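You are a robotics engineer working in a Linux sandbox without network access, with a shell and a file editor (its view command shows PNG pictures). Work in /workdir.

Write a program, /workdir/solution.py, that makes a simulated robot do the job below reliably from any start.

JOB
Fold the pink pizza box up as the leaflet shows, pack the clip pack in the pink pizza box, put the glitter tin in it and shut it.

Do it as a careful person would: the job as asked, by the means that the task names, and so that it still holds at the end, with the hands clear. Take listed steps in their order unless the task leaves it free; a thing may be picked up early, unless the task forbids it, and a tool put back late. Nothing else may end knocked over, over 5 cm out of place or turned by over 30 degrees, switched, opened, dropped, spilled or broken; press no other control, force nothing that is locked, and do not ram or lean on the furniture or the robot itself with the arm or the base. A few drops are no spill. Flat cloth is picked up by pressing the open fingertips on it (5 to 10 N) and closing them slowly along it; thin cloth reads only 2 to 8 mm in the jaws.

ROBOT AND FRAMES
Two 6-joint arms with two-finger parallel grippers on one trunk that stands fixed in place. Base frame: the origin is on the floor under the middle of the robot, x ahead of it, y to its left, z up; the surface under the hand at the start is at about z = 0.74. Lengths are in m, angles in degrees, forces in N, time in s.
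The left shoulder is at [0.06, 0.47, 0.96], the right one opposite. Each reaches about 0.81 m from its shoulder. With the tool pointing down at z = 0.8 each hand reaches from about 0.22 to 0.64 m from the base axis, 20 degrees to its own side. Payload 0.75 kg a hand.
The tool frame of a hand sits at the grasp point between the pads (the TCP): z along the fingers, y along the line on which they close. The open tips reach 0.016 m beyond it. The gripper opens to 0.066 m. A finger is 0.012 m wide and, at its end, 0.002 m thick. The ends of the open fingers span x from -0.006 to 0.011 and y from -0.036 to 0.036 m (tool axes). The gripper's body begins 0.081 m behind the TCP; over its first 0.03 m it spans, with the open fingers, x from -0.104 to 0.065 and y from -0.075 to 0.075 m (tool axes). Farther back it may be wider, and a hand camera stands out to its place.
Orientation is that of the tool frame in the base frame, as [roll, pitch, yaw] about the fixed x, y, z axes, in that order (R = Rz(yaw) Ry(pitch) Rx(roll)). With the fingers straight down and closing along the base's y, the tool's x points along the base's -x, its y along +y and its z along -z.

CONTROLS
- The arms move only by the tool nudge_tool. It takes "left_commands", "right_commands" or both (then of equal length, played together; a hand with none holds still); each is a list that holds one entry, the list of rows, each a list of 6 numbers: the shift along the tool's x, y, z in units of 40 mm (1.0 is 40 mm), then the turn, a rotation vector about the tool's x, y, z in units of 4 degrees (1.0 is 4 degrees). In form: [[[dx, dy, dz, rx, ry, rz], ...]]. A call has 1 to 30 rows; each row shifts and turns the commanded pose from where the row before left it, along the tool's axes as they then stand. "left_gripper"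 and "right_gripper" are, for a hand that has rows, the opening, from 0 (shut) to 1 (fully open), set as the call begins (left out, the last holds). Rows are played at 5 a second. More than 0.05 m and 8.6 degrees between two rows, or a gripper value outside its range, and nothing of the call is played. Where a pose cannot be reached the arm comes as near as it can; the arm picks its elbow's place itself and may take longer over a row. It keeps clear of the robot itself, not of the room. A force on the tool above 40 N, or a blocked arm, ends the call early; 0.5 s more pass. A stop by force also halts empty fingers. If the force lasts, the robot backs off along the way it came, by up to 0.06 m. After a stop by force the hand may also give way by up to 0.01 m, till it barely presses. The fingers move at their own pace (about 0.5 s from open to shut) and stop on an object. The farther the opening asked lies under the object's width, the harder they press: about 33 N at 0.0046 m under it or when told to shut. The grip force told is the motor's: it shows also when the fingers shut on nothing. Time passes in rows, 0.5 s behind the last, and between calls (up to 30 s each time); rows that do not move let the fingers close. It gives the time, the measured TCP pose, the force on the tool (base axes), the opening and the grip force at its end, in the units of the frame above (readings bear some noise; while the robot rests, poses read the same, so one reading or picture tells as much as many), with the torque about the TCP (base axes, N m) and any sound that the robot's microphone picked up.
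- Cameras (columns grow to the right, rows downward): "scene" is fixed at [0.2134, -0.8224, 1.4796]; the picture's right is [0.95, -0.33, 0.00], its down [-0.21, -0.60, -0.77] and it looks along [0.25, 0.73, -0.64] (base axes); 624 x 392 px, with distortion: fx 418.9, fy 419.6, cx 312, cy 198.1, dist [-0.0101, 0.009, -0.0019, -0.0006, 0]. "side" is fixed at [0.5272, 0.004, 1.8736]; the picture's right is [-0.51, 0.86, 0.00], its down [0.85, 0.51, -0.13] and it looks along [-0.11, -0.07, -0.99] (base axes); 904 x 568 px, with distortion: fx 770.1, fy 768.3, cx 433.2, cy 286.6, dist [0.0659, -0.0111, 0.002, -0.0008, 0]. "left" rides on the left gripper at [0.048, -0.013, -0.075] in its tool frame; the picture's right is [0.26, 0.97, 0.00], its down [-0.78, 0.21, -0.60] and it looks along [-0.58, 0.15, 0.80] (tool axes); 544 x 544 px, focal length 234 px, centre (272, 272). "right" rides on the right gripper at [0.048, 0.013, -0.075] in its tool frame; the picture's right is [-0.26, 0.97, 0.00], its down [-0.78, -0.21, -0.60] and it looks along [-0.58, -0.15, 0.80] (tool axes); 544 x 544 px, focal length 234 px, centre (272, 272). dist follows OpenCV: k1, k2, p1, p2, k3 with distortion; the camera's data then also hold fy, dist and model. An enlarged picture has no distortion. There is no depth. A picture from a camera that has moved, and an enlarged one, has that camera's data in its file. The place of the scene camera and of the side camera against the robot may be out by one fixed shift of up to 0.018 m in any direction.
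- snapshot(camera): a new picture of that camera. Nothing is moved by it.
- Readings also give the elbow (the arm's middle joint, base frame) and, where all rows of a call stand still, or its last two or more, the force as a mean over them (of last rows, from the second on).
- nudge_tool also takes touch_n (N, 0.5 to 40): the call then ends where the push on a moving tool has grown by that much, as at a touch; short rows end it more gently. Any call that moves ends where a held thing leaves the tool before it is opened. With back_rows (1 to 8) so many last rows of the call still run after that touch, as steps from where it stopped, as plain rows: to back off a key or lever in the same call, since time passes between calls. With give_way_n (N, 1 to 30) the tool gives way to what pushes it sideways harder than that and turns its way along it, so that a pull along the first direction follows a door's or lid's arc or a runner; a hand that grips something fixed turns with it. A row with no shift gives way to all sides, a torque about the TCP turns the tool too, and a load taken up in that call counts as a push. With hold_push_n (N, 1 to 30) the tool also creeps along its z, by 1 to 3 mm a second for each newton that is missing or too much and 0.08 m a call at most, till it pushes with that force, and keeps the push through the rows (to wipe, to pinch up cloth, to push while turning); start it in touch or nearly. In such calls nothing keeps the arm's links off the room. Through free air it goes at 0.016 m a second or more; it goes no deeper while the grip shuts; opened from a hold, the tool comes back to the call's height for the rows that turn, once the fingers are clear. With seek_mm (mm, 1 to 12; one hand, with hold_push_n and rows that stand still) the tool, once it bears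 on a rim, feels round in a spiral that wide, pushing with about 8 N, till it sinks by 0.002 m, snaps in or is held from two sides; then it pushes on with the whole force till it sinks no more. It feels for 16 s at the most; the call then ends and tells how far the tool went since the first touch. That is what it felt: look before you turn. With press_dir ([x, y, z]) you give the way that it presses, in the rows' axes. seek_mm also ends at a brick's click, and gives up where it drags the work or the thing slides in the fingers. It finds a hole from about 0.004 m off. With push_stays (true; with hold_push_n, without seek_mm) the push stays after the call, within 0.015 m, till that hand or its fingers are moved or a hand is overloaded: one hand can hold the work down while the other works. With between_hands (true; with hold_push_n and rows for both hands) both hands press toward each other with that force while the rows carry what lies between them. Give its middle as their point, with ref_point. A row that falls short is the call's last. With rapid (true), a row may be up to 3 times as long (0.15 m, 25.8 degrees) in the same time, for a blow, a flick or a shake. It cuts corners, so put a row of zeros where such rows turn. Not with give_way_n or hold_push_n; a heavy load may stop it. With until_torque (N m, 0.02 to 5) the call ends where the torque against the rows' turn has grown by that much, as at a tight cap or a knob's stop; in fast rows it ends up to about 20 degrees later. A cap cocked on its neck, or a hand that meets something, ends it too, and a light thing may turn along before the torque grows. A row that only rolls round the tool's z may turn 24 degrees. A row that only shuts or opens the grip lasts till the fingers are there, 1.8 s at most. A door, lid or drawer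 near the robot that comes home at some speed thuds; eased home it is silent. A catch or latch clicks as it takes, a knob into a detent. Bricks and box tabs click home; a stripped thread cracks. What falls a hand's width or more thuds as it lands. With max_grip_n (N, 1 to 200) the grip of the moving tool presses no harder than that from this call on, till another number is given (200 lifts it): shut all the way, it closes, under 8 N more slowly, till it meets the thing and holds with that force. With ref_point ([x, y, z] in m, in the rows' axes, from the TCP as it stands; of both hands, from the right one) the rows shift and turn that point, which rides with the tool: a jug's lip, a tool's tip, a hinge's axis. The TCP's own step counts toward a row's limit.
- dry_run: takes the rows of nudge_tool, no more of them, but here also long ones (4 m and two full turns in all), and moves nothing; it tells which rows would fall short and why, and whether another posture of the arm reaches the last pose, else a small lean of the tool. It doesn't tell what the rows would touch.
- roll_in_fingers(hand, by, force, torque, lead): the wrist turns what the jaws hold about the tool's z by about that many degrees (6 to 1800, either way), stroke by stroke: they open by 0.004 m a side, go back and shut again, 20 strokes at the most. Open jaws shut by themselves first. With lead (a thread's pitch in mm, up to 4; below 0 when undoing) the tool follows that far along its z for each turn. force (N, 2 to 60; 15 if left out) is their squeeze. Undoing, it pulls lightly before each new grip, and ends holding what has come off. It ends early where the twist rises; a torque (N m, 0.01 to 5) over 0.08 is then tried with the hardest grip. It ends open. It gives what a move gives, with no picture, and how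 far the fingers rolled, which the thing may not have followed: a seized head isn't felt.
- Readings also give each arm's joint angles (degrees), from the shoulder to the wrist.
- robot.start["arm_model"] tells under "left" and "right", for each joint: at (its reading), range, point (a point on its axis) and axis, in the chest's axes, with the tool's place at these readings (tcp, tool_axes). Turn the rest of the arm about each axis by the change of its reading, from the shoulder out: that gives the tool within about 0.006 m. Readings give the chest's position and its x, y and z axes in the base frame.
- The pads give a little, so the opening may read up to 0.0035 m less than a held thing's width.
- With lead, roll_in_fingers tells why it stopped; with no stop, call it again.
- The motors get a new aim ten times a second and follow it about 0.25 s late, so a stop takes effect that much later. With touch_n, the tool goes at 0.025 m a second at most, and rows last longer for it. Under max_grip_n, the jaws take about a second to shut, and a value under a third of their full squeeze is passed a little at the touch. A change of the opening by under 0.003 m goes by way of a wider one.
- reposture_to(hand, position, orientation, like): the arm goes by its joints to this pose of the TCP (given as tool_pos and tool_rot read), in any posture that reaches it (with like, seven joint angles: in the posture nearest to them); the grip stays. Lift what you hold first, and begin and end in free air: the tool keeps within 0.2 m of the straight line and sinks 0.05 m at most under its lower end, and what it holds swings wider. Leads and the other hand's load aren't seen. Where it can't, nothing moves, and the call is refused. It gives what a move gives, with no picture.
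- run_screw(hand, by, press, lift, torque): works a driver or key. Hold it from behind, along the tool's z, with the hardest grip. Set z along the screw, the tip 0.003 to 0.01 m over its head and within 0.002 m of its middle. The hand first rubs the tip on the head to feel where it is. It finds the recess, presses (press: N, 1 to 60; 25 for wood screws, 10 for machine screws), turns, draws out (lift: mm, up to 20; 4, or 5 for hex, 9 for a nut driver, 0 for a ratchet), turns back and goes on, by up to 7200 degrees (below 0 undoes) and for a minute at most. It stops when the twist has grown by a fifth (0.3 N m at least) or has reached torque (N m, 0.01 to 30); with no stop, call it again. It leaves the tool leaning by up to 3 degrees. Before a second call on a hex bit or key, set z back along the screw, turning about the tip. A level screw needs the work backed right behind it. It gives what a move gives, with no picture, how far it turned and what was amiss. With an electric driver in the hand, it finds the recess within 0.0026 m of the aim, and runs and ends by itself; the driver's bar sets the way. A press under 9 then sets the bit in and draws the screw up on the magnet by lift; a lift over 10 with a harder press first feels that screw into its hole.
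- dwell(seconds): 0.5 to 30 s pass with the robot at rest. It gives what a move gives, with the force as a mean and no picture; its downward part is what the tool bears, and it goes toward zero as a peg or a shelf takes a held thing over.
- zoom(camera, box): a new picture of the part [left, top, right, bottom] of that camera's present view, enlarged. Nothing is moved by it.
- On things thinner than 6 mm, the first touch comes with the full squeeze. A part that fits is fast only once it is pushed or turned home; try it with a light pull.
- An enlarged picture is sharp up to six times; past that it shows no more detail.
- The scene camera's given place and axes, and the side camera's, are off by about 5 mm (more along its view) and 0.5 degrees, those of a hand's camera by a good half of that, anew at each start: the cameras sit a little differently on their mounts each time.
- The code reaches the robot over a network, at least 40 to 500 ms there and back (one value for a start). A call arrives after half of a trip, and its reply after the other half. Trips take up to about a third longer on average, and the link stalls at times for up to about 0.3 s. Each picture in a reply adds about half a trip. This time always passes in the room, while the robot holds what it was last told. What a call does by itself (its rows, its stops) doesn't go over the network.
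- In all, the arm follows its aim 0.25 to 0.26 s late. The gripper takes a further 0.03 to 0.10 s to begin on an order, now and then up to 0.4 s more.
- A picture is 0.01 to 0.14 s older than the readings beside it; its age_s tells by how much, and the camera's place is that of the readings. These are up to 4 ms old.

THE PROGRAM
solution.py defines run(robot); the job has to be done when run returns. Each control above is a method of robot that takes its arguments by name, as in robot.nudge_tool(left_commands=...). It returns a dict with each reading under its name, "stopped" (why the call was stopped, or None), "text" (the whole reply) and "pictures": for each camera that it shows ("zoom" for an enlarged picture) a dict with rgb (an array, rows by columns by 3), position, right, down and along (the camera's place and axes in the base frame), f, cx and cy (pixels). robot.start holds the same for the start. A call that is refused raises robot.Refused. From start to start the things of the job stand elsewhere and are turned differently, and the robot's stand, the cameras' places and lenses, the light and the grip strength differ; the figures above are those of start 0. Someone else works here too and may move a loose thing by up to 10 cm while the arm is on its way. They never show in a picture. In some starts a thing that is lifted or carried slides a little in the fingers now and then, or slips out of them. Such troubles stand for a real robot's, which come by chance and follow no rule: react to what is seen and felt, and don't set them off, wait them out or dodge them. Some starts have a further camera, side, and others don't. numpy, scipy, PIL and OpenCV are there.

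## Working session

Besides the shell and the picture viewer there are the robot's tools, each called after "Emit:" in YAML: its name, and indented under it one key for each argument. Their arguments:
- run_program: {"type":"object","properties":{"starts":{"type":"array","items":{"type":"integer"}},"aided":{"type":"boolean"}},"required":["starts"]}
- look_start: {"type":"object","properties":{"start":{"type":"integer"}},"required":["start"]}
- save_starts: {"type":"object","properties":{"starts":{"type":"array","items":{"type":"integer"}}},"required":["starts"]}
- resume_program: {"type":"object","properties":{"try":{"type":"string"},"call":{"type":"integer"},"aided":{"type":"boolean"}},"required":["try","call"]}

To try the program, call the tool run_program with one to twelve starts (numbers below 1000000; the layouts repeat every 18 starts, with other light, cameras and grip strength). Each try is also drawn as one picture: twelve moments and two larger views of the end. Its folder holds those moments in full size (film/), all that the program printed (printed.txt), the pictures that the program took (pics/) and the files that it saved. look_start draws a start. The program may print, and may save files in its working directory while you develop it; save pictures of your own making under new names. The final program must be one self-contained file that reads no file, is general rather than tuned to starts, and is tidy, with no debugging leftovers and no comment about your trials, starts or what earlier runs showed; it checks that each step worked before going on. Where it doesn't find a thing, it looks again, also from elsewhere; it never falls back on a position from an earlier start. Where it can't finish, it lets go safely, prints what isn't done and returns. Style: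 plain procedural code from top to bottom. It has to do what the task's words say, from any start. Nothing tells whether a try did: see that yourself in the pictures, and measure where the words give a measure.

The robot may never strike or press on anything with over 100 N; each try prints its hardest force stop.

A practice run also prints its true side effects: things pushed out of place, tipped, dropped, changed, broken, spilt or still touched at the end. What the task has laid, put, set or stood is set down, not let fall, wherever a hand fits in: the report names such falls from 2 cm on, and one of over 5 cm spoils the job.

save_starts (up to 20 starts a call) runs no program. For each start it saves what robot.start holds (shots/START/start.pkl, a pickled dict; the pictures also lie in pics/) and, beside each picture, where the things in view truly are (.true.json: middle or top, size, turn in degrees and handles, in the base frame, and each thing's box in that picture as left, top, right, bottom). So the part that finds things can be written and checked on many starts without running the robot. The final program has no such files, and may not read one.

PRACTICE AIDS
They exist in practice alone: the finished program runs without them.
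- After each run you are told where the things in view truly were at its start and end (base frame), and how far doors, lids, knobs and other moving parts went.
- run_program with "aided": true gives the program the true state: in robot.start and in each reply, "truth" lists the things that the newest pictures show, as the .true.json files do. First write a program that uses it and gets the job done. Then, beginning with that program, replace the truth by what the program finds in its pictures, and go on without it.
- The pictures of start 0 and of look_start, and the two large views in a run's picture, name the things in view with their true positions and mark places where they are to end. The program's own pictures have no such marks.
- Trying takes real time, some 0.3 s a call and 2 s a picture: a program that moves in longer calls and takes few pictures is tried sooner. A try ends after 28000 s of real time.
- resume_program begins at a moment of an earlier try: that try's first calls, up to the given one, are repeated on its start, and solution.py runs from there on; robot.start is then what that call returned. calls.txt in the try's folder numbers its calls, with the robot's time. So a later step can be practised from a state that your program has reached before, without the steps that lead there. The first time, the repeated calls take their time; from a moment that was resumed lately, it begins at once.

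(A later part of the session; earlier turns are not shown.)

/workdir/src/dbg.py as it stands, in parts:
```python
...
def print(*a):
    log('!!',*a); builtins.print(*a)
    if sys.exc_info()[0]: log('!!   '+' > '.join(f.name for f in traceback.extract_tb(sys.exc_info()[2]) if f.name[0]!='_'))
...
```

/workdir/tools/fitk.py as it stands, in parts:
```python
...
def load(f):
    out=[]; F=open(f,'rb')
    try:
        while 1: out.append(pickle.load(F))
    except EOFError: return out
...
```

```bash
cd /workdir && sed -n 320,600p src/moves.py
```

```text
def fold_ear(hand, side, end, bend):
    """Sweep an ear round its hinge with the shut fingertips."""
    ear, point = '%s %s ear' % (side, end), np.array([SIGNS[side] * 149, 138 if end == 'front' else -138, 0])
    angles = np.r_[BOX['angles'][ear] - 22, np.linspace(BOX['angles'][ear], bend, 11)]
    edge = [on(ear, point, {ear: angle}) for angle in angles]
    normals = [unit(on(ear, point + EZ, {ear: angle}) - place) for angle, place in zip(angles, edge)]
    choices = []
    for tilt in (0, 8, 16, 24, 32, 40):
        for skew in (0, 35, -35):
            for roll in (0, 60, -60, 120, -120):
                R = leaning(hand, edge[5], tilt, roll, skew)
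                choices.append(([against(place, normal, R, 0.022) for place, normal in zip(edge, normals)], tilt / 60))
    poses = easiest(hand, choices)
    fly(hand, poses[0], 0.08)
    move(hand, poses[:1], step=0.025, grip=0, max_grip_n=200)
    if true_pose(hand)[0][2] > poses[0][0][2] + 0.012:
        raise Setback('the %s hand came down on the %s' % (hand, ear))
    follow(hand, poses[1:], [normal * angle / 80 for angle, normal in zip(angles, normals)][1:], rest=1)
    move(hand, [poses[-3], lifted(poses[-5], 0.09)], step=0.025, push=NO_PUSH)


# The front wall, and the inner wall that rolls down over the ears.

# The leading fingertip's v and z, the tool's roll, the opening and the downward force, as the inner wall is rolled down.
ROLL_PATH = [(100, 91, -38.5, 50, 1), (87, 84, -38.5, 50, 2.4), (81, 76, -40, 50, 3.4), (78, 68, -32.5, 50, 3.4),
             (88, 61, -38, 28, 6), (88, 44, -35, 28, 10), (74.5, 39, -9.4, 40, 3.4), (77, 27, 3, 34, 3.4), (80, 18, -1, 29, 2)]
LOCKED = {'front': 89.5, 'top': 81, 'inner': 98}
FRONT_GUESSES = [LOCKED] + [{'front': front, 'top': top, 'inner': inner} for front in range(0, 91, 7)
                            for top, inner in ((1, 1), (10, 5), (22, 10), (42, 10), (42, 35), (43, 62)) if front > 25 or top < 20]


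def wall_point(distance, front, bend):
    """Point on the outside of the inner wall, and its inward normal, with the front wall and the roll at these angles."""
    angles = {'front': front, 'top': bend / 2, 'inner': bend / 2}
    point = on('inner', (0, 162.4 + distance, 0), angles)
    return point, unit(on('inner', (0, 162.4 + distance, 1), angles) - point)


def swung(pose, pivot, axis, angle):
    return pivot + about(axis, angle) @ (pose[0] - pivot), about(axis, angle) @ pose[1]


def raise_front(hand):
    """While the other hand lifts the blank by its far wall, get under the front wall; then bend it up."""
    points, choices, helper = [wall_point(33, front, 13) for front in (13, 24, 36, 48, 60, 72, 82)], [], other(hand)
    for skew in (0, 15, -15, 30):
        out = about(EZ, skew) @ way(0, -1, 0)
        places = [at(40, 228, 17), at(40, 200, 15)] + [point - normal * 0.004 + way(0.04, 0, 0) for point, normal in points]
        choices.append(([(place, tool_axes(out - EZ * 1.1, -out)) for place in places], abs(skew) / 100))
    poses, held = easiest(hand, choices), aimed(helper)
    fly(hand, poses[0], 0.06)
    ARM[helper]['way down'] = [held]
    move(helper, [shifted(swung(held, at(-101.5, 0, 0), way(0, -1, 0), 10), EZ * 0.012)], step=0.012, twist=3, push=NO_PUSH)
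    check_hold(helper)
    move(hand, poses[:2], step=0.015, grip=0, max_grip_n=200, rest=1)
    move(helper, [held], step=0.012, twist=3)
    ARM[helper]['way down'] = []
    move(helper, [held], push=[0, 0, -12])
    follow(hand, poses[2:], [normal * 1.5 for _, normal in points], rest=1)
    move(hand, [poses[-3], poses[-4], shifted(poses[-4], way(0, 0.03, 0.03))], step=0.025, push=NO_PUSH)


def roll_front(hand):
    """One fingertip brings the inner wall over the ears and down while the other one stays before the front wall."""
    front, bend = BOX['angles']['front'], BOX['angles']['top'] + BOX['angles']['inner']
    if bend < 60:
        stages = [(wall_point(40, angle, max(bend, least))[0], -38.5, 0.05) for angle, least in np.linspace((front, 0), (66, 24), 3)]
        path = ROLL_PATH
    else:
        stages = [(on('front', (0, 146, 0), {'front': angle}) + way(0, -0.046, 0.042), -42, 0.062) for angle in np.linspace(front, 86, 5)]
        path = ROLL_PATH[4:]
    stages += [(at(0, v, z), roll, width / 1000) for v, z, roll, width, _ in path]
    choices = []
    for side in (1, -1):
        for tilt in (0, 0.15, 0.3, 0.45):
            R = tool_axes(way(tilt, 0, -1), way(side, 0, 0))
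            poses = [jaws(lead, way(0, 1, 0), R, roll, width) for lead, roll, width in stages]
            choices.append(([shifted(poses[0], way(0, 0.022, 0))] + poses + [(at(0, 102, 12), R)], tilt))
    poses = easiest(hand, choices)
    fly(hand, shifted(poses[0], way(0, 0.015, 0)), 0.12)
    move(hand, poses[:1], grip=stages[0][2], max_grip_n=200)
    follow(hand, poses[1:6], [way(0, -0.4 * k, -0.15 * k * k * (bend < 60)) for k in range(5)], rest=1)
    for pose, (_, _, _, width, force) in zip(poses[6:-1], ROLL_PATH[-len(poses[6:-1]):]):
        move(hand, [pose], step=0.008, twist=5, grip=width / 1000, push=way(0, -1.2, -force))
        if true_pose(hand)[0][2] > pose[0][2] + 0.016:
            raise Setback('the inner wall does not go down')
    seat_tabs(hand, poses[-1][1])


def seat_tabs(hand, R):
    """Squeeze the foot of the rolled wall, rocking the fingers so that the tabs ride over the floor and drop in."""
    def pose(roll, width):
        return jaws(at(0, 108, 12), way(0, -1, 0), R, roll, width)

    ARM[hand]['holds'] = 'front'
    move(hand, [pose(-3, 0.022)], grip=0, max_grip_n=200, push=NO_PUSH, rest=2)
    for roll in (7, -5, 10, -6, 12, -8, 14, -9, 14, -10):
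        move(hand, [pose(roll, ARM[hand]['width'])], twist=4, rest=1)
        if roll < 0 and (ARM[hand]['width'] < 0.0096 or WORLD['clicked']):
            break
    move(hand, [pose(-5, ARM[hand]['width'])], max_grip_n=8, push=[0, 0, -8], rest=1)
    check_hold(hand)
    BOX['angles'].update(LOCKED)


def press_tabs(hand):
    """While the other hand holds the rolled wall flat and leans aside, press on its top until the tabs click home."""
    def on_top(v, R):
        return at(85, v, 54) + R @ (np.clip(R[2] * 5, -1, 1) * [0.005, 0.002, 0]), R

    helper, choices = other(hand), []
    release(hand)
    held = aimed(helper)
    move(helper, easiest(helper, [([swung(held, held[0], way(0, 1, 0), -lean)], -lean / 60) for lean in (29, 15, 0)]), twist=4)
    for tilt in (45, 50, 55):
        for bearing in (20, 30, 40, 55):
            for roll in (0, 30, -30):
                out = about(EZ, bearing) @ way(0, 1, 0)
                pose = on_top(102, tool_axes(out * np.tan(np.radians(tilt)) - EZ, -out) @ about(EZ, roll))
                choices.append(([pose, shifted(pose, way(0, -0.02, 0.03))], tilt / 100 + abs(roll) / 200))
    R = easiest(hand, choices)[0][1]
    fly(hand, on_top(50, R))
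    look(hand, 0, 0, here=True)
    fly(hand, on_top(70, R), 0.09)
    for v, force in ((101.5, 20), (99.5, 22), (103.5, 26), (101.5, 26)):
        top = on_top(v, R)
        move(hand, [shifted(top, EZ * 0.012), top], grip=0, max_grip_n=200)
        move(hand, [top, top, top], push=[0, 0, -force], rest=1)
        move(hand, [top, shifted(top, EZ * 0.015)], push=NO_PUSH)
        if WORLD['clicked']:
            break
    move(hand, [lifted(on_top(30, R), 0.11)])


# The back wall and the lid.

# Distance from the lid's hinge, angle of the back wall and of the lid, tilt of the tool, forward and downward force.
LID_PATH = [(120, 60, 28, 50, 1, 0), (60, 64, 24, 50, 2, 0), (24, 68, 20, 50, 2, 0), (24, 80, 22, 50, 2, 0),
            (24, 91, 27, 48, 3, 1), (25, 92, 42, 44, 3, 4), (30, 91, 54, 40, 3, 4), (50, 90, 62, 36, 3, 3),
            (80, 90, 67, 32, 2, 2), (115, 90, 71, 30, 1, 1.5), (150, 90, 74, 30, 1, 1), (150, 90, 84, 30, 0, 2),
            (160, 90, 90, 30, 0, 10)]
OPEN_LID_GUESSES = [{'back': back, 'lid': lid} for back in range(0, 61, 5) for lid in (-10, -2, 6, 14) if back + lid > -3]
LID_GUESSES = ([{'lid': lid, 'back': 89} for lid in (90, 86, 82, 78, 74, 70, 64, 58, 50)]
               + [{'lid': lid, 'back': back} for back in range(20, 81, 10) for lid in range(0, 61, 10)])


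def lid_point(distance, back, lid):
    """Point on the outside of the lid, and its inward normal, with the back wall and the lid at these angles."""
    angles = {'back': back, 'lid': lid}
    point = on('lid', (0, -155.8 - distance, 0), angles)
    return point, unit(on('lid', (0, -155.8 - distance, 1), angles) - point)


def lid_poses(hand, back, lid, path):
    """Poses of the shut fingertips: two that lead behind the lid, those that bring it to the path, and the path's."""
    if back + lid < 60:
        states = [(185, *angles, 50) for angles in np.linspace((back, lid), (55, 30), 5)[1:]]
        under = lid_point(203, back, lid)[0] + way(0, 0.012, -0.022)
        entry = [under - way(0, 0.045, 0), under]
    else:
        states, (point, normal) = [], lid_point(120, back, lid)
        entry = [point - normal * 0.05, point - normal * 0.01]
    states += path
    places, choices = entry + [point - normal * 0.004 for point, normal in (lid_point(*state[:3]) for state in states)], []
    for skew in (0, -20, -40):
        out = about(EZ, skew) @ way(0, 1, 0)
        choices.append(([(place, tool_axes(out * np.tan(np.radians(state[3])) - EZ, out))
                         for place, state in zip(places, states[:1] * 2 + states)], -skew / 100))
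    return easiest(hand, choices, max(2, len(places) - 7))


def raise_back(hand):
    """While the other hand tips the box by its front wall, get under the lid; then push the back wall upright."""
    poses, helper = lid_poses(hand, 13, 7, LID_PATH[:5]), other(hand)
    start, held = shifted(poses[0], way(0, -0.03, 0)), aimed(helper)
    fly(hand, start, 0.12)
    ARM[helper]['way down'] = [held]
    move(helper, [swung(held, at(0, 108, 0), way(-1, 0, 0), 27)], twist=3.5, push=NO_PUSH, rest=2)
    check_hold(helper)
    move(hand, [start, shifted(poses[1], way(0, 0.02, 0))], grip=0, max_grip_n=200)
    move(helper, [held], twist=3.5)
    ARM[helper]['way down'] = []
    move(helper, [held], push=[0, 0, -8])
    move(hand, poses[2:10], step=0.03)
    move(hand, poses[10:], step=0.008, push=way(0, 3, -1), rest=1)
    move(hand, poses[-2:4:-1] + [shifted(poses[5], way(0, -0.13, 0))], step=0.025, push=NO_PUSH)
    rise(hand, 0.25)


def backstop(hand):
    """Stand the open fingertips on the table before the front wall, so that the box cannot slide forward."""
    choices = [([(at(0, 115, 0), tool_axes(way(lean, -np.tan(np.radians(tilt)), -1), way(0, 1, 0)))], abs(tilt - 38) / 50 + abs(lean))
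               for tilt in (30, 38, 46) for lean in (0, -0.1, 0.1)]
    stand_on(hand, *easiest(hand, choices)[0], 10)


def shut_lid(hand):
    """Push the lid over from behind, near its hinge first, while the other hand guides the flap in; then press it down."""
    back, lid, helper = BOX['angles']['back'], BOX['angles']['lid'], other(hand)
    path = [state for state in LID_PATH[:-3] if state[1] + state[2] > back + lid] + LID_PATH[-3:]
    poses, pushed = lid_poses(hand, back, lid, path), path[-9:]
    fly(hand, poses[0], max(0.25, box_height() + 0.05))
    move(hand, poses[:-len(pushed)], step=0.03, grip=0, max_grip_n=200)
    for pose, state in zip(poses[-len(pushed):-2], pushed):
        move(hand, [pose], step=0.012, push=way(0, state[4], -state[5]))
    R = aimed(helper)[1]
    move(helper, [(at(0, 118, 30), R), (at(0, 138, 50), R)], step=0.025, push=NO_PUSH)
    move(helper, [(at(0, 138, 72), R)], grip=0)
    move(helper, [(at(0, 91, 72), R)], step=0.012)
    move(hand, [poses[-2]], step=0.008, push=[0, 0, -path[-2][5]], rest=1)
    move(helper, [(at(0, 140, 80), R)])
    move(hand, [poses[-1]], step=0.008, push=[0, 0, -path[-1][5]], rest=2)
    move(hand, [lifted(poses[-1], 0.075)], step=0.008, push=[0, 0, 0])


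# The goods.

# Where the fingertips stand (x, y) and the bearing of the camera's side, for one view of the table after the other.
TABLE_VIEWS = [(0.45, 0.3, 90), (0.33, 0.2, 130), (0.52, 0.22, 160), (0.38, 0.42, 90), (0.36, 0.04, 110)]


def locate(hand, name):
    """The middle and the heading of a thing, wherever it lies on this hand's side of the table."""
    for x, y, bearing in TABLE_VIEWS:
        side, point = about(EZ, bearing) @ EX, np.array([x, y, TABLE + 0.26])
        fly(hand, (point, tool_axes(-side * 0.15 - EZ, side)))
        open_jaws(hand)
        found = find_good(take_picture(hand), name, point - side * 0.08, 0.28)
        if found:
            return found
    raise Setback('the %s is not found' % name)


def carry_poses(hand, centre, headings, spots):
    """Where the hand takes a thing, lifts it, has it over the box and sets it down."""
    choices = []
    for tilt in (0, 0.15, 0.3, 0.45, 0.6):
        for heading in headings:
            for u, v, turned in spots:
                for side in (1, -1):
                    along, ahead = about(EZ, heading) @ EX, about(EZ, turned) @ way(1, 0, 0)
                    take = (centre + EZ * 0.011, tool_axes(along * tilt - EZ, along * side))
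                    put = (at(u, v, 8), tool_axes(ahead * tilt - EZ, ahead * side))
                    choices.append(([take, lifted(take, 0.085), lifted(put, 0.085), put], tilt))
    return easiest(hand, choices)


def stow(hand, name, turns, spots):
    """Carry a thing into the box and set it down at one of these spots; gives where it then lies (u, v in mm)."""
    found = locate(hand, name)
    for count in range(5):
        take, over, above, put = carry_poses(hand, found[0], found[1] * (name == 'clip pack') + np.array(turns), spots)
        if count and is_over(hand, take, 0.015, 10):
            break
        fly(hand, take)
        found = find_good(take_picture(hand), name, found[0], 0.12) or locate(hand, name)
    else:
        raise Setback('the %s does not stay in view' % name)
    move(hand, [lifted(take, 0.05), take], step=0.015, rest=1)
    if true_pose(hand)[0][2] > take[0][2] + 0.006:
        raise Setback('the fingers did not get down beside the %s' % name)
    ARM[hand]['holds'] = name
    move(hand, [take], grip=0, max_grip_n=25, rest=3)
    check_hold(hand)
    for pose, way_down in ((over, [take]), (above, [over, take]), (put, [above, over, take])):
        arrived = move(hand, [pose], step=0.015 if pose is put else 0.025, twist=8, rest=1)
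        ARM[hand]['way down'] = way_down if ARM[hand]['width'] > 0.04 else []
        check_hold(hand)
        if not arrived or true_pose(hand)[0][2] > pose[0][2] + 0.017:
            raise Setback('the %s met something on its way' % name)
    ARM[hand]['way down'] = []
    release(hand)
    centre, heading = find_good(take_picture(hand), name, put[0], 0.1) or locate(hand, name)
    corners = np.array([(a, b, 0) for a in (1, -1) for b in (1, -1)]) * np.r_[GOODS[name][0], 0] @ about(EZ, heading).T
    corners = (corners + 1000 * (centre - at(0, 0, 0))) @ turn([0, 0, BOX['pose'][2]])
    if np.abs(corners[:, :2]).max() > 90:
        raise Setback('the %s does not lie well inside the box' % name)
    return corners[:, :2].mean(0)
```

```bash
cd /workdir && cat src/job.py; cat src/dbg.py; cat b.sh; cat /tmp/t1.py
```

```text
# The steps of the job. Each one looks first, leaves out what is done, and checks its work, so it can be run again.

# Place of the fingertips (x, distance to the hand's own side, height), tilt and roll, for the views of the flat blank.
FLAT_VIEWS = [(0.36, 0.2, 0.2, 0, 0), (0.41, 0.16, 0.17, 15, 70), (0.34, 0.22, 0.14, 20, -60),
              (0.42, 0.16, 0.2, -8, 20), (0.36, 0.16, 0.12, 25, 140), (0.38, 0.2, 0.16, 0, -130)]
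# Poses of the box at which the arms have room for each part of the work.
SIDE_PLACES = {'near': (0.405, -0.19, -0.07), 'far': (0.36, -0.19, 0)}
FRONT_EAR_PLACES = {'near': (0.405, -0.19, -0.07), 'far': (0.335, -0.2, 0)}
ROLL_PLACE = (0.34, -0.105, 0)
LID_PLACES = {'near': (0.41, -0.1, -0.03), 'far': (0.365, -0.1, 0)}
PACKING_PLACE = (0.39, -0.095, 0)


def require(condition, trouble):
    if not condition:
        raise Setback(trouble)


def find_blank(attempt):
    for hand in HANDS:
        point = np.array([0.33, SIDE[hand] * 0.2, TABLE + 0.24])
        fly(hand, (point, leaning(hand, point, 0)))
    shots = []
    for x, aside, height, tilt, roll in FLAT_VIEWS:
        for hand in HANDS:
            point = np.array([x - 0.015 * attempt, SIDE[hand] * aside - 0.045 - 0.025 * attempt, TABLE + height])
            fly(hand, (point, leaning(hand, point, tilt, roll)))
        shots += [take_picture(hand) for hand in HANDS]
    BOX['pose'] = np.array([x, -0.1, 0])
    BOX['pose'] = search(shots)
    calibrate(shots)
    require(calibrate(shots) >= 3, 'the flat blank is not seen clearly')


def side_walls(attempt):
    def tow(wall, goal):
        release('left')
        hold_wall('right', wall, 0, goal)
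        release('right')

    if attempt:
        look('right', 0, -30, swing('near', 0, 96), swing('far', 0, 96))
    park('right')
    for side in ('near', 'far') if BOX['pose'][0] > 0.42 else ('far', 'near'):
        standing = max(SIGNS, key=BOX['angles'].get)
        if BOX['angles'][side] > 82:
            continue
        if BOX['angles'][standing] > 60:
            tow(standing, SIDE_PLACES[side])
        pin('left', 185, 35)
        if not crease('right', side, -60, 82, 173, WALL_PINCHES):
            tow(side, SIDE_PLACES[side])
            pin('left', 185, 35)
            require(crease('right', side, -60, 82, 173, WALL_PINCHES), 'the %s wall is out of reach' % side)
    release('left')


def front_ears(attempt):
    for side in ('near', 'far'):
        ear = side + ' front ear'
        look('left', 0, 110, swing(ear, -60, 108))
        if BOX['angles'][ear] < 72:
            if side == 'near' and BOX['pose'][0] < 0.385:
                hold_wall('right', 'far', 0, FRONT_EAR_PLACES[side])
                release('right')
                look('left', 0, 110)
            hold_wall('right', side, 12, FRONT_EAR_PLACES[side])
            look('left', 0, 110, swing(ear, -60, 108))
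            fold_ear('left', side, 'front', 162 + 4 * attempt)
            look('left', 0, 110, swing(ear, -60, 108))
            require(BOX['angles'][ear] > 72, 'the %s does not stay in' % ear)


def front_wall(attempt):
    look('left', 0, 110, FRONT_GUESSES)
    if BOX['angles']['front'] < 22:
        hold_wall('right', 'far', 12, FRONT_EAR_PLACES['far'])
        look('left', 0, 110)
        raise_front('left')
        look('left', 0, 110, FRONT_GUESSES)
        require(BOX['angles']['front'] > 22, 'the front wall does not stay up')


def inner_wall(attempt):
    if attempt:
        look('left', 0, 80, FRONT_GUESSES)
    if BOX['angles']['front'] > 80 and BOX['angles']['top'] + BOX['angles']['inner'] > 160:
        hold_wall('left', 'front', 8, ROLL_PLACE)
    else:
        WORLD['clicked'] = False
        if np.abs((BOX['pose'] - ROLL_PLACE) * [1, 1, 0.2]).max() > 0.015:
            hold_wall('right', 'far', 12, ROLL_PLACE)
        release('right')
        pin('right', -45, 45)
        look('left', 0, 110, FRONT_GUESSES)
        roll_front('left')
    if not WORLD['clicked']:
        press_tabs('right')
    release('left')
    park('right')
    look('left', 0, 60, FRONT_GUESSES)
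    require(BOX['angles']['front'] > 80 and WORLD['clicked'], 'the tabs have not clicked home')


def back_ears(attempt):
    if attempt:
        look('left', 0, 60)
    for side in ('far', 'near'):
        ear = side + ' back ear'
        hold_wall('left', 'front', 8, LID_PLACES[side], *LID_PLACES.values())
        look('right', 0, -150, swing(ear, -60, 108))
        if BOX['angles'][ear] < 76:
            fold_ear('right', side, 'back', 165 + 3 * attempt)
            look('right', 0, -150, swing(ear, -60, 108))
            require(BOX['angles'][ear] > 76, 'the %s does not stay in' % ear)


def wings_and_flap(attempt):
    if attempt:
        look('right', 0, -200, swing('near wing', 0, 108), swing('far wing', 0, 108), swing('flap', 0, 108))
        look('left', 0, 60)
    for name, side, spot, goal, bend, pinches in (('near wing', 'near', -230, 82, 165, WING_PINCHES),
                                                  ('far wing', 'far', -230, 82, 165, WING_PINCHES),
                                                  ('flap', 'far', 0, 70, 148, WALL_PINCHES)):
        if BOX['angles'][name] < goal:
            hold_wall('left', 'front', 8, LID_PLACES[side], *LID_PLACES.values())
            require(crease('right', name, spot - 20 * attempt, goal, bend, pinches), 'the %s is out of reach' % name)


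def back_wall(attempt):
    if attempt:
        look('right', 0, -200, OPEN_LID_GUESSES)
        look('left', 0, 60)
    if BOX['angles']['back'] < 12:
        hold_wall('left', 'front', 8, PACKING_PLACE)
        look('right', 0, -200)
        raise_back('right')
        look('right', 0, -200, OPEN_LID_GUESSES)
        require(BOX['angles']['back'] > 12, 'the back wall has not taken its crease')
    hold_wall('left', 'front', 0, PACKING_PLACE)
    release('left')


def clip_pack(attempt):
    look('left', 0, 60)
    WORLD['pack'] = stow('left', 'clip pack', (0, 180), [(42, 15, -90), (-42, 15, -90)])


def glitter_tin(attempt):
    look('left', 0, 60)
    stow('left', 'glitter tin', range(-135, 91, 45), [(-42 * np.sign(WORLD['pack'][0]), 35, -60)])


def lid(attempt):
    look('left', 0, 30, *([LID_GUESSES] if attempt else []))
    backstop('left')
    shut_lid('right')
    release('left')
    park('right')
    look('left', 0, 0, LID_GUESSES)
    require(BOX['angles']['back'] + BOX['angles']['lid'] > 175, 'the lid does not stay shut')


STEPS = [(find_blank, 'finding the blank'), (side_walls, 'the side walls'), (front_ears, 'the front ears'),
         (front_wall, 'the front wall'), (inner_wall, 'the inner wall and its tabs'), (back_ears, 'the back ears'),
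         (wings_and_flap, "the lid's wings and flap"), (back_wall, 'the back wall'), (clip_pack, 'packing the clip pack'),
         (glitter_tin, 'putting in the glitter tin'), (lid, 'shutting the lid')]


def clear_hands():
    for hand in HANDS:
        try:
            release(hand)
            park(hand)
        except Setback as trouble:
            print('Could not clear the %s hand: %s.' % (hand, trouble))


def run(robot):
    set_up(robot)
    for number, (step, what) in enumerate(STEPS):
        for attempt in range(4):
            try:
                step(attempt)
                break
            except Setback as trouble:
                print('Setback at %s: %s.' % (what, trouble))
                clear_hands()
        else:
            print('Not done: %s.' % '; '.join(left for _, left in STEPS[number:]))
            return
    clear_hands()
    print('The box is folded, packed and shut.')


# ---- development wrapper (not part of the final program)
import pickle, time, base64, sys, builtins, traceback, copy
np.set_printoptions(precision=1,suppress=True,linewidth=200)
SHORT={'right side':'near','left side':'far','right front ear':'near front ear','left front ear':'far front ear','right back ear':'near back ear','left back ear':'far back ear','front wall':'front','wall top':'top','inner wall':'inner','back wall':'back','lid':'lid','right lid wing':'near wing','left lid wing':'far wing','lid flap':'flap'}
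DBG={'said':{},'reply':{},'true':{}}
def ab(k): return k if ' ' not in k else ''.join(w[0] for w in k.split())
def true_angles(truth): return {SHORT[t['name'][15:]]:t['now'] for t in truth if 'now' in t and t['name'][15:] in SHORT}
def true_box(truth):
    b=[t for t in truth if t['name']=='pink pizza box']
    return (b[0]['centre'],b[0]['yaw'],b[0]['tilt']) if b else None
def local(p):
    b=BOX['pose']; return turn([0,0,-b[2]])@(p-[b[0],b[1],TABLE])*1000
_LOGF=open('log.txt','w')
def log(*a): builtins.print(*a,file=_LOGF,flush=True)
def print(*a):
    log('!!',*a); builtins.print(*a)
    if sys.exc_info()[0]: log('!!   '+' > '.join(f.name for f in traceback.extract_tb(sys.exc_info()[2]) if f.name[0]!='_'))
def caller(skip=('move','follow','play','_p','caller','say','_j','_u','_f','_e','<genexpr>')):
    f=sys._getframe()
    while f.f_code.co_name in skip: f=f.f_back
    return f.f_code.co_name
def say(tag,h):
    r=DBG['reply']; I=lambda v:','.join('%.0f'%x for x in v); truth=r.get('truth',[])
    s='%s n%d t%.0f %s %s e%s F%s w%.1f '%(tag,WORLD['robot'].n,r['time'],h[0],I(local(true_pose(h)[0])),I(local(true_pose(h)[0])-local(aimed(h)[0])),I(turn([0,0,-BOX['pose'][2]])@ARM[h]['force']),1000*ARM[h]['width'])
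    ta=true_angles(truth); old=DBG['said']
    s+=' '.join('%s=%.0f'%(ab(k),v) for k,v in sorted(ta.items()) if abs(v-old.get(k,0))>1)
    old.update({k:v for k,v in ta.items() if abs(v-old.get(k,0))>1}); b=true_box(truth)
    if b: s+=' B%d,%d,%.0f'%(*(np.array(b[0][:2])*1000),b[1]%360-180)+(' z%d tilt%d'%(b[0][2]*1000-741,b[2]) if b[2] or b[0][2]>.743 else '')
    if ARM[h]['holds'] in GOODS or tag in('stow',): s+=''.join(' %s%s'%(t['name'][0],I(np.r_[local(np.array(t['centre'])),t.get('tilt',0)])) for t in truth if t['name'] in GOODS)
    log(s)
class Counted:
    def __init__(s,r,n): s.r=r; s.n=n; s.start=r.start; s.Refused=r.Refused; s.is_fake=type(r).__name__=='R'
    def __getattr__(s,k):
        def _c(**kw):
            s.n+=1; r=getattr(s.r,k)(**kw)
            if k=='snapshot':
                DBG['truth']=r.get('truth',[])
                if not s.is_fake: pickle.dump((kw,{c:{a:b for a,b in p.items() if a!='rgb'} for c,p in r['pictures'].items()},r.get('truth'),ARM,BOX),open('snap%03d.pkl'%s.n,'wb'))
            else:
                DBG['reply']=r; odd=[l[:110] for l in r['text'].split('\n') if 'out of reach' in l or 'heard' in l]
                if r['stopped'] or odd: log('CUT' if r['stopped'] else 'NOTE','n%d'%s.n,(r['stopped'] or '')[11:85],*odd)
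            return r
        return _c
_play,_jump,_update,_track,_set_up,_find,_easiest,_cal=play,jump,update_box,track,set_up,find_good,easiest,calibrate
def _p(hand,*a,**k):
    ok=_play(hand,*a,**k); say(caller(),hand); return ok
def _t(*a):
    DBG['seen']=_track(*a); return DBG['seen']
def _u(shot,groups,slack):
    t=time.process_time(); old=dict(BOX['angles']); ok=_update(shot,groups,slack); s=DBG['seen']; ta=true_angles(DBG['truth']); b=true_box(DBG['truth']); sd=dict(zip(HINGES,np.sqrt(np.diag(s['covariance']))[9:]))
    loose=[n for g in groups for n in g[0]]
    if not WORLD['robot'].is_fake: pickle.dump((groups,slack),open('look%03d.pkl'%WORLD['robot'].n,'wb'))
    log('SEEN' if ok else 'UNSEEN','n%d'%WORLD['robot'].n,shot['hand'][0],'%d/%d'%(s['matched'].sum(),s['expected'].sum()),'P%d,%d,%.0f'%(*(s['pose'][:2]*1000),np.degrees(s['pose'][2])),'d%.0f,%.0f'%tuple((s['pose'][:2]-b[0][:2])*1000) if b else '',
        ' '.join('%s=%.0f%s%s'%(ab(n),s['angles'][n],'(%.0f)'%ta[n] if n in ta else '','~%.0f'%sd[n] if sd[n]>2.5 else '') for n in HINGES if n in loose or abs(s['angles'][n]-ta.get(n,old[n]))>4),'%.1fs'%(time.process_time()-t))
    return ok
def _f(shot,name,*a):
    r=_find(shot,name,*a); t=[x for x in DBG['truth'] if x['name']==name]
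    log('GOOD n%d'%WORLD['robot'].n,name,r and (r[0][:2]*1000,round(r[1])),t and (np.array(t[0]['centre'])*1000,t[0]['yaw']+90,t[0].get('tilt'))); return r
def _e(hand,choices,shared=None,least=-1.0):
    c=_easiest(hand,choices,shared,least); r=1000*min(room(hand,p) for p in c[:shared]); e=ease(hand,c)
    if r<8 or e<.5: log('TIGHT',hand,caller(),[x[0] is c for x in choices].index(True),'room %.0f ease %.2f'%(r,e))
    return c
def _k(shots):
    t=time.process_time(); n=_cal(shots); b=true_box(WORLD['robot'].start.get('truth',[])); log('CAL',n,BOX['pose']*[1000,1000,57.3],b and (np.array(b[0])*1000,b[1]%360-180),'%.0fs'%(time.process_time()-t)); return n
play,update_box,track,find_good,easiest,calibrate=_p,_u,_t,_f,_e,_k
def _wrap(f):
    def _s(attempt):
        f(attempt); pickle.dump((f.__name__,WORLD['robot'].n,ARM,BOX,{k:v for k,v in WORLD.items() if k!='robot'}),open('cp_%s.pkl'%f.__name__,'wb')); log('CP',f.__name__,WORLD['robot'].n,'t%.0f'%DBG['reply'].get('time',0))
    _s.name=f.__name__; return _s
STEPS[:]=[(_wrap(f),w) for f,w in STEPS]
def set_up(robot):
    DBG['reply']=robot.start
    if RESUME:
        name,n,a,b,w=pickle.loads(base64.b64decode(RESUME)); ARM.update(a); BOX.update(b); WORLD.update(w); del STEPS[:[f.name for f,_ in STEPS].index(name)+1]
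        WORLD['robot']=Counted(robot,n)
    else: _set_up(robot); WORLD['robot']=Counted(robot,0)
#!/bin/bash
# ./b.sh : development build (with logging); FINAL=1 : clean build
cd /workdir; cat src/arm.py src/box.py src/see.py src/moves.py src/job.py > solution.py
[ -n "$FINAL" ] && exit
cat src/dbg.py $EXTRA >> solution.py
if [ -n "$RES" ]; then echo "RESUME='$(base64 -w0 $RES)'" >> solution.py; python3 -c "import pickle;print('resume at call',pickle.load(open('$RES','rb'))[1])"; else echo "RESUME=None" >> solution.py; fi
import pickle,glob,os,sys,time
os.chdir('/tmp'); exec(open('/workdir/solution.py').read().split('# ---- development')[0])
SH={'right side':'near','left side':'far','right front ear':'near front ear','left front ear':'far front ear','right back ear':'near back ear','left back ear':'far back ear','front wall':'front','wall top':'top','inner wall':'inner','back wall':'back','lid':'lid','right lid wing':'near wing','left lid wing':'far wing','lid flap':'flap'}
ab=lambda k: k if ' ' not in k else ''.join(w[0] for w in k.split())
for d in sys.argv[1:]:
  for f in sorted(glob.glob('/workdir/runs/034_start%s/snap*.pkl'%d)):
    kw,pics,truth,A,B=pickle.load(open(f,'rb')); h=kw['camera']
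    if h not in HANDS or int(f[-7:-4])<150 or A[h]['width']<.06 and int(f[-7:-4])<430: continue
    ARM.update(A); ta={SH[t['name'][15:]]:t['now'] for t in truth if 'now' in t}; BOX['pose']=B['pose']; BOX['angles']={**dict.fromkeys(HINGES,0.),**B['angles']}
    ch=[k for k in ta if abs(ta[k]-BOX['angles'][k])>6]; g=[]
    if 'lid' in ch and ta['lid']>40: g=[LID_GUESSES]
    elif {'back','lid'}&set(ch): g=[OPEN_LID_GUESSES]
    elif {'front','top','inner'}&set(ch): g=[FRONT_GUESSES]
    else: g=[swing(k,-60 if 'ear' in k else 0,108) for k in ch]
    if not g and int(f[-7:-4])<430: continue
    t=time.time(); s=track(develop(h,pics[h]),g,.005); sd=dict(zip(HINGES,np.sqrt(np.diag(s['covariance']))[9:])); b=[x for x in truth if x['name']=='pink pizza box']
    print(d,f[-7:-4],h[0],'%d/%d'%(s['matched'].sum(),s['expected'].sum()),b and ((s['pose'][:2]-b[0]['centre'][:2])*1000).round(),' '.join('%s=%.0f(%.0f)~%.1f'%(ab(n),s['angles'][n],ta.get(n,-99),sd[n]) for q in g for n in q[0]),'%.1fs'%(time.time()-t))
```

```bash
cd /workdir && ./b.sh && ls runs | grep 034 && (python3 /tmp/t1.py 0 5 > /tmp/o1.txt & python3 /tmp/t1.py 1 6 > /tmp/o2.txt; wait; cat /tmp/o1.txt /tmp/o2.txt)
```

```text
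034_start0
034_start1
034_start15
034_start17
034_start2
034_start5
034_start6
0 154 r 72/91 [-0.  0.] far=85(85)~1.1 1.5s
0 184 l 227/234 [ 1. -0.] nfe=91(91)~1.1 0.6s
0 198 l 183/232 [ 2. -1.] ffe=86(85)~1.3 1.7s
0 213 r 64/70 [1. 1.] front=27(37)~3.2 top=22(1)~7.6 inner=10(1)~7.7 0.8s
0 247 l 134/150 [ 1. -2.] front=77(90)~6.2 top=45(80)~6.0 inner=63(99)~6.5 0.6s
0 308 r 131/179 [-1.  1.] fw=8(7)~2.6 1.5s
0 316 r 112/146 [-2.  0.] fw=26(23)~2.1 1.5s
0 328 r 117/145 [-1.  1.] fw=76(75)~1.0 1.4s
0 340 r 111/138 [-1.  2.] fw=96(97)~0.8 1.4s
0 351 r 58/59 [-0.  3.] flap=21(20)~2.2 0.5s
0 360 r 56/57 [-0.  2.] flap=37(36)~1.6 0.3s
0 372 r 43/45 [-2.  2.] flap=85(84)~1.1 0.5s
0 387 r 193/224 [ 1. -0.] nw=17(18)~1.3 1.7s
0 396 r 181/212 [-0.  0.] nw=39(39)~0.9 1.8s
0 408 r 207/239 [-0.  1.] nw=84(84)~0.4 1.8s
0 433 l 176/191 [ 1. -1.]  0.3s
0 450 l 171/177 [ 1. -1.]  0.3s
0 452 r 193/252 [-1.  4.]  0.9s
0 474 l 123/123 [ 0. -1.] lid=90(91)~5.2 back=90(91)~5.3 0.4s
0 475 r 80/106 [-0.  1.]  0.9s
0 477 l 111/112 [ 1. -1.]  0.4s
0 478 r 80/99 [-0.  1.]  1.1s
5 160 l 236/240 [-1.  0.] nfe=91(90)~1.1 0.8s
5 166 l 189/219 [-0.  0.] far=91(90)~0.7 1.7s
5 174 l 209/227 [-0.  0.] ffe=84(84)~1.2 0.6s
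5 189 r 64/72 [ 2. -1.] front=35(37)~4.4 top=2(1)~7.3 inner=2(1)~7.4 2.4s
5 225 l 151/165 [ 0. -2.] front=89(90)~1.7 top=81(79)~8.0 inner=98(100)~8.0 0.9s
5 276 r 180/195 [-2. -0.] fw=8(9)~2.5 0.5s
5 284 r 146/168 [-2. -1.] fw=31(30)~1.8 1.6s
5 295 r 125/133 [-2.  0.] fw=77(77)~0.6 0.5s
5 327 r 149/167 [-1.  0.] fw=99(99)~1.0 0.6s
5 338 r 54/55 [-1.  0.] flap=19(18)~2.6 0.4s
5 346 r 55/55 [-0. -0.] flap=37(36)~2.2 0.5s
5 358 r 48/49 [-1. -1.] flap=84(82)~1.1 0.5s
5 370 r 41/87 [-1.  0.] flap=103(97)~1.4 1.5s
5 385 r 236/251 [-1.  0.] nw=17(17)~1.2 0.7s
5 394 r 242/255 [-0.  0.] nw=37(37)~0.8 0.7s
5 406 r 275/292 [-0.  1.] nw=82(82)~0.3 0.6s
5 417 r 281/295 [-0.  0.] nw=95(95)~0.3 0.7s
5 434 r 135/188 [-0. -2.]  1.2s
5 435 l 19/29 [-1. -0.]  0.9s
5 442 l 176/178 [ 0. -1.]  0.5s
5 459 l 182/182 [-0. -1.]  0.5s
5 461 r 205/268 [-0. -1.]  1.4s
5 483 l 140/145 [-1. -2.] lid=90(71)~5.6 back=89(85)~5.7 0.7s
5 484 r 64/83 [-0. -1.]  1.2s
5 486 l 127/128 [-1. -1.]  0.4s
5 487 r 61/80 [-0. -1.]  1.1s
1 154 r 118/126 [0. 1.] near=82(83)~0.5 nbe=-61(-10)~7.6 nfe=-9(-10)~0.7 0.8s
1 164 l 179/192 [ 0. -0.] near=89(89)~0.5 0.8s
1 175 l 196/205 [1. 0.] nfe=91(89)~1.1 0.5s
1 181 l 163/174 [1. 0.] far=90(90)~0.8 0.6s
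1 189 l 202/214 [ 1. -1.] ffe=84(83)~1.2 0.6s
1 204 r 48/63 [5. 1.] front=26(37)~3.2 top=21(1)~7.7 inner=9(1)~7.8 2.5s
1 233 l 159/185 [ 1. -1.] front=51(51)~0.8 top=43(43)~5.3 inner=62(62)~5.6 2.8s
6 158 r 85/140 [-2. -2.] near=90(91)~1.0 nbe=5(-34)~1.7 nfe=-36(-34)~1.0 2.7s
6 179 l 219/224 [1. 0.] nfe=90(90)~1.1 0.7s
6 185 l 181/195 [2. 1.] far=91(90)~0.7 0.5s
6 193 l 203/213 [ 1. -0.] ffe=87(87)~1.3 0.5s
6 208 r 48/64 [5. 0.] front=27(37)~3.2 top=22(1)~7.7 inner=10(1)~7.8 2.2s
6 242 l 158/161 [ 1. -1.] front=89(90)~1.0 top=81(81)~8.0 inner=98(98)~8.0 1.0s
6 312 r 119/133 [-2.  1.] fw=23(20)~2.3 0.4s
6 320 r 115/132 [-2.  0.] fw=34(30)~1.8 1.3s
6 331 r 106/126 [-1.  1.] fw=79(79)~1.0 1.0s
6 343 r 132/150 [-0.  1.] fw=70(71)~0.8 0.9s
6 355 r 160/181 [-1.  1.] fw=98(99)~0.3 0.4s
6 366 r 54/55 [0. 2.] flap=20(20)~2.5 0.5s
6 375 r 55/56 [1. 2.] flap=37(36)~2.0 0.6s
6 387 r 46/50 [0. 2.] flap=81(80)~1.1 1.3s
6 400 r 40/46 [1. 2.] flap=97(96)~1.1 1.4s
6 415 r 241/259 [1. 1.] nw=17(18)~1.2 0.6s
6 425 r 212/226 [-0.  0.] nw=38(39)~0.8 0.7s
6 437 r 247/271 [-0.  1.] nw=84(84)~0.3 0.7s
6 442 r 278/285 [1. 0.]  1.4s
6 445 r 0/176 [  0. -12.]  1.1s
6 454 r 128/172 [-1.  3.]  1.5s
6 455 l 16/17 [-0.  0.]  1.1s
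6 462 l 185/189 [ 1. -1.]  0.4s
6 479 l 184/186 [ 0. -1.]  0.5s
6 481 r 176/236 [-0.  1.]  1.5s
6 503 l 119/129 [ 0. -1.] lid=-1(72)~6.3 back=29(85)~5.0 0.7s
6 504 r 57/85 [ 1. -0.]  1.3s
6 506 l 128/132 [1. 0.]  0.4s
6 507 r 57/86 [ 1. -0.]  1.2s
```

```bash
cd /workdir && ls runs/034_start5/pics | tail -12; cat tools/m.py | head -30
```

```text
511_right.json
511_right.png
533_left.json
533_left.png
534_right.json
534_right.png
537_left.json
537_left.png
538_right.json
538_right.png
539_scene.json
539_scene.png
import sys,glob,cv2; sys.path.insert(0,'tools'); from mont import mont
a=sys.argv[1:]; d=sorted(glob.glob('runs/*'))[-1]
if a[0].startswith('runs/'): d=a.pop(0)
cols=int(a.pop(0)); w=int(a.pop(0)); fs=[]
for k in a: fs+=sorted(glob.glob(f'{d}/pics/{k}*.png')) or sorted(glob.glob(f'{d}/{k}*.png'))
ims=[]
for f in fs:
    im=cv2.imread(f); cv2.putText(im,f.split('/')[-1][:-4],(5,22),0,.7,(0,255,255),2); ims.append(im)
cv2.imwrite('view/a.png',mont(ims,cols,w))
```

```bash
cd /workdir && ls runs/034_start5/pics | tail -20 | tr '\n' ' '; python3 tools/m.py runs/034_start5 3 500 533 534 537 538 539
```

```text
484_left.json 484_left.png 491_left.json 491_left.png 509_left.json 509_left.png 510_scene.json 510_scene.png 511_right.json 511_right.png 533_left.json 533_left.png 534_right.json 534_right.png 537_left.json 537_left.png 538_right.json 538_right.png 539_scene.json 539_scene.png 
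```

View /workdir/view/a.png

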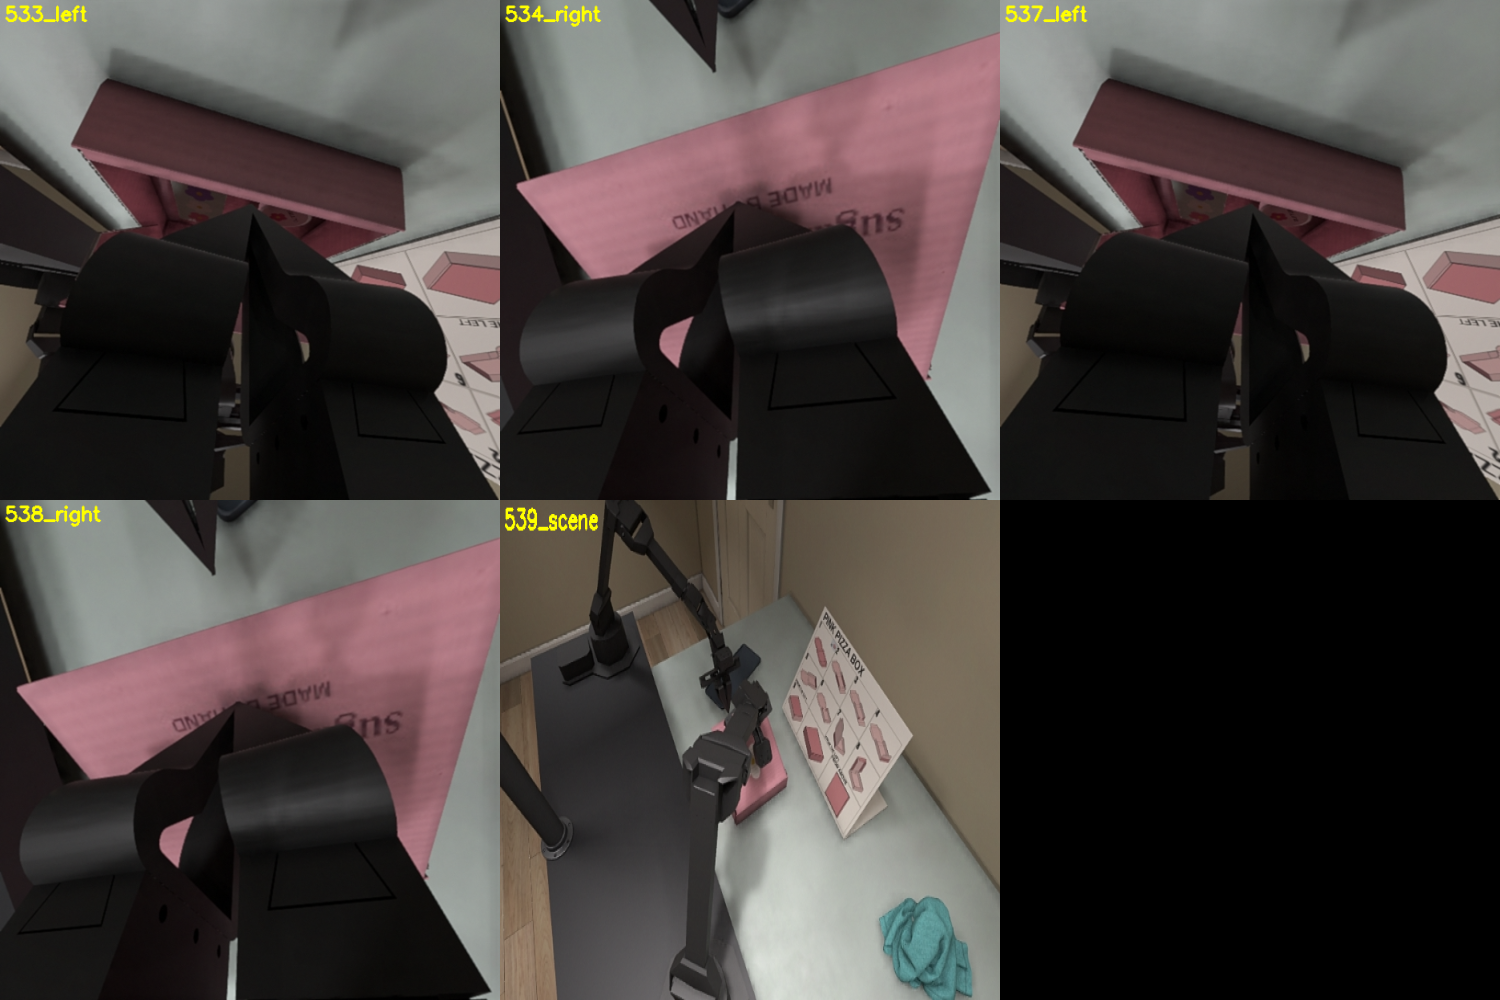

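```bash
cd /workdir && ls runs/034_start0/pics | tr '\n' ' ' | sed 's/[0-9]*_[a-z]*.json//g' | cut -c1-1500; cat tools/trk.py | head -40; python3 - <<'E'
import pickle
kw,pics,truth,A,B=pickle.load(open('/workdir/runs/034_start0/snap247.pkl','rb'))
print(kw,pics['left'].keys(),B)
E
```

```text
 000_left.png  000_right.png  000_scene.png  000_side.png  006_left.png  007_right.png  011_left.png  012_right.png  016_left.png  017_right.png  021_left.png  022_right.png  026_left.png  027_right.png  031_left.png  032_right.png  042_right.png  052_right.png  062_right.png  075_right.png  088_right.png  096_right.png  110_right.png  122_right.png  130_right.png  139_right.png  149_right.png  160_right.png  172_right.png  185_right.png  196_right.png  200_left.png  206_left.png  219_left.png  225_left.png  234_left.png  250_right.png  259_left.png  287_left.png  298_right.png  303_right.png  310_right.png  315_right.png  321_right.png  323_right.png  334_right.png  343_right.png  352_right.png  361_right.png  373_right.png  386_right.png  389_right.png  397_right.png  407_right.png  420_right.png  425_right.png  427_right.png  435_right.png  445_right.png  457_right.png  462_right.png  466_right.png  467_scene.png  475_right.png  476_left.png  483_left.png  501_left.png  502_scene.png  503_right.png  525_left.png  527_right.png  529_left.png  530_right.png  531_scene.png 
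import pickle,glob,sys,os,time,builtins
os.chdir('/tmp'); W='/workdir/'
for f in ('arm','box','see'): exec(open(W+'dev/%s.py'%f).read())
RESUME=None; exec(open(W+'dev/dbg.py').read()); print=builtins.print
def draw(shot,seen,name):
    im=cv2.resize(shot['rgb'][...,::-1].copy(),None,fx=2,fy=2); pl,fl,px,n=outline_in(shot,seen['camera'],frames(seen['pose'],seen['angles']),list(PANELS)); o,f=find_edges(shot,px,n,3)
    for p,a,b in zip(px,o,f): cv2.circle(im,tuple(np.round((p*2+.5)*16).astype(int).tolist()),24,(0,255,0) if b and abs(a)<1.5 else (255,0,0),-1,cv2.LINE_AA,4)
    cv2.putText(im,name,(5,30),0,1,(0,255,255),2); return im
if __name__=='__main__':
  rng=np.random.default_rng(0); ims=[]; want=sys.argv[2:]
  for d in sorted(glob.glob(W+'runs/'+sys.argv[1])):
    for f in sorted(glob.glob(d+'/snap*.pkl')):
        kw,pics,truth,A,B=pickle.load(open(f,'rb')); h=kw['camera']
        if h not in HANDS or int(f[-7:-4])<27 or A[h]['width']<.06 or (want and f[-7:-4] not in want): continue
        ARM.update(A); p,a=true_state(truth,B['angles'])
        if p is None: continue
        loose={k:((0,100) if k not in('top','inner','lid') else (0,100)) for k in PANELS if abs(a.get(k,0)-B['angles'].get(k,0))>5}
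        BOX['pose']=B['pose']+rng.normal(size=3)*[.002,.002,.005]; BOX['angles']=dict(B['angles'])
        if len(loose)>1:
            for k in loose: BOX['angles'][k]=a[k]+rng.normal()*3; loose[k]=(BOX['angles'][k]-12,BOX['angles'][k]+12)
        t=time.time(); shot=develop(h,pics[h]); s=track(shot,loose,.005); sd=np.sqrt(np.diag(s['covariance'])); N=list(PANELS)
        e=s['pose']-p
        print(d[-2:],f[-7:-4],h[0],'%3d/%3d'%(s['matched'].sum(),s['expected'].sum()),'e %.1f %.1f %.1f sd %.1f %.1f'%(e[0]*1e3,e[1]*1e3,np.degrees(e[2]),sd[0]*1e3,sd[1]*1e3),' '.join('%s %.0f%+.1f~%.1f'%(ab(k),a.get(k,0),s['angles'][k]-a.get(k,0),sd[8+N.index(k)]) for k in N[1:] if k in loose or abs(s['angles'][k]-a.get(k,0))>2.5),'%.1fs'%(time.time()-t) if want else '')
        if want: ims.append(draw(shot,s,f[-7:-4]))
  if ims:
    sys.path.insert(0,W+'tools'); from mont import mont; cv2.imwrite(W+'view/a.png',mont(ims,min(2,len(ims)),900))
{'camera': 'left'} dict_keys(['position', 'right', 'down', 'along', 'f', 'cx', 'cy', 'age_s', 'rgb']) {'pose': array([ 0.33629612, -0.10262355,  0.00934181]), 'angles': {'near': 86.0, 'near front ear': 90.7, 'inner': 1.3, 'front': 36.8, 'top': 1.3, 'near back ear': -22.9, 'back': 0.1, 'far front ear': 84.7, 'far': 85.1, 'far back ear': -6.0, 'near wing': 0.0, 'lid': -0.1, 'far wing': 0.1}}
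```

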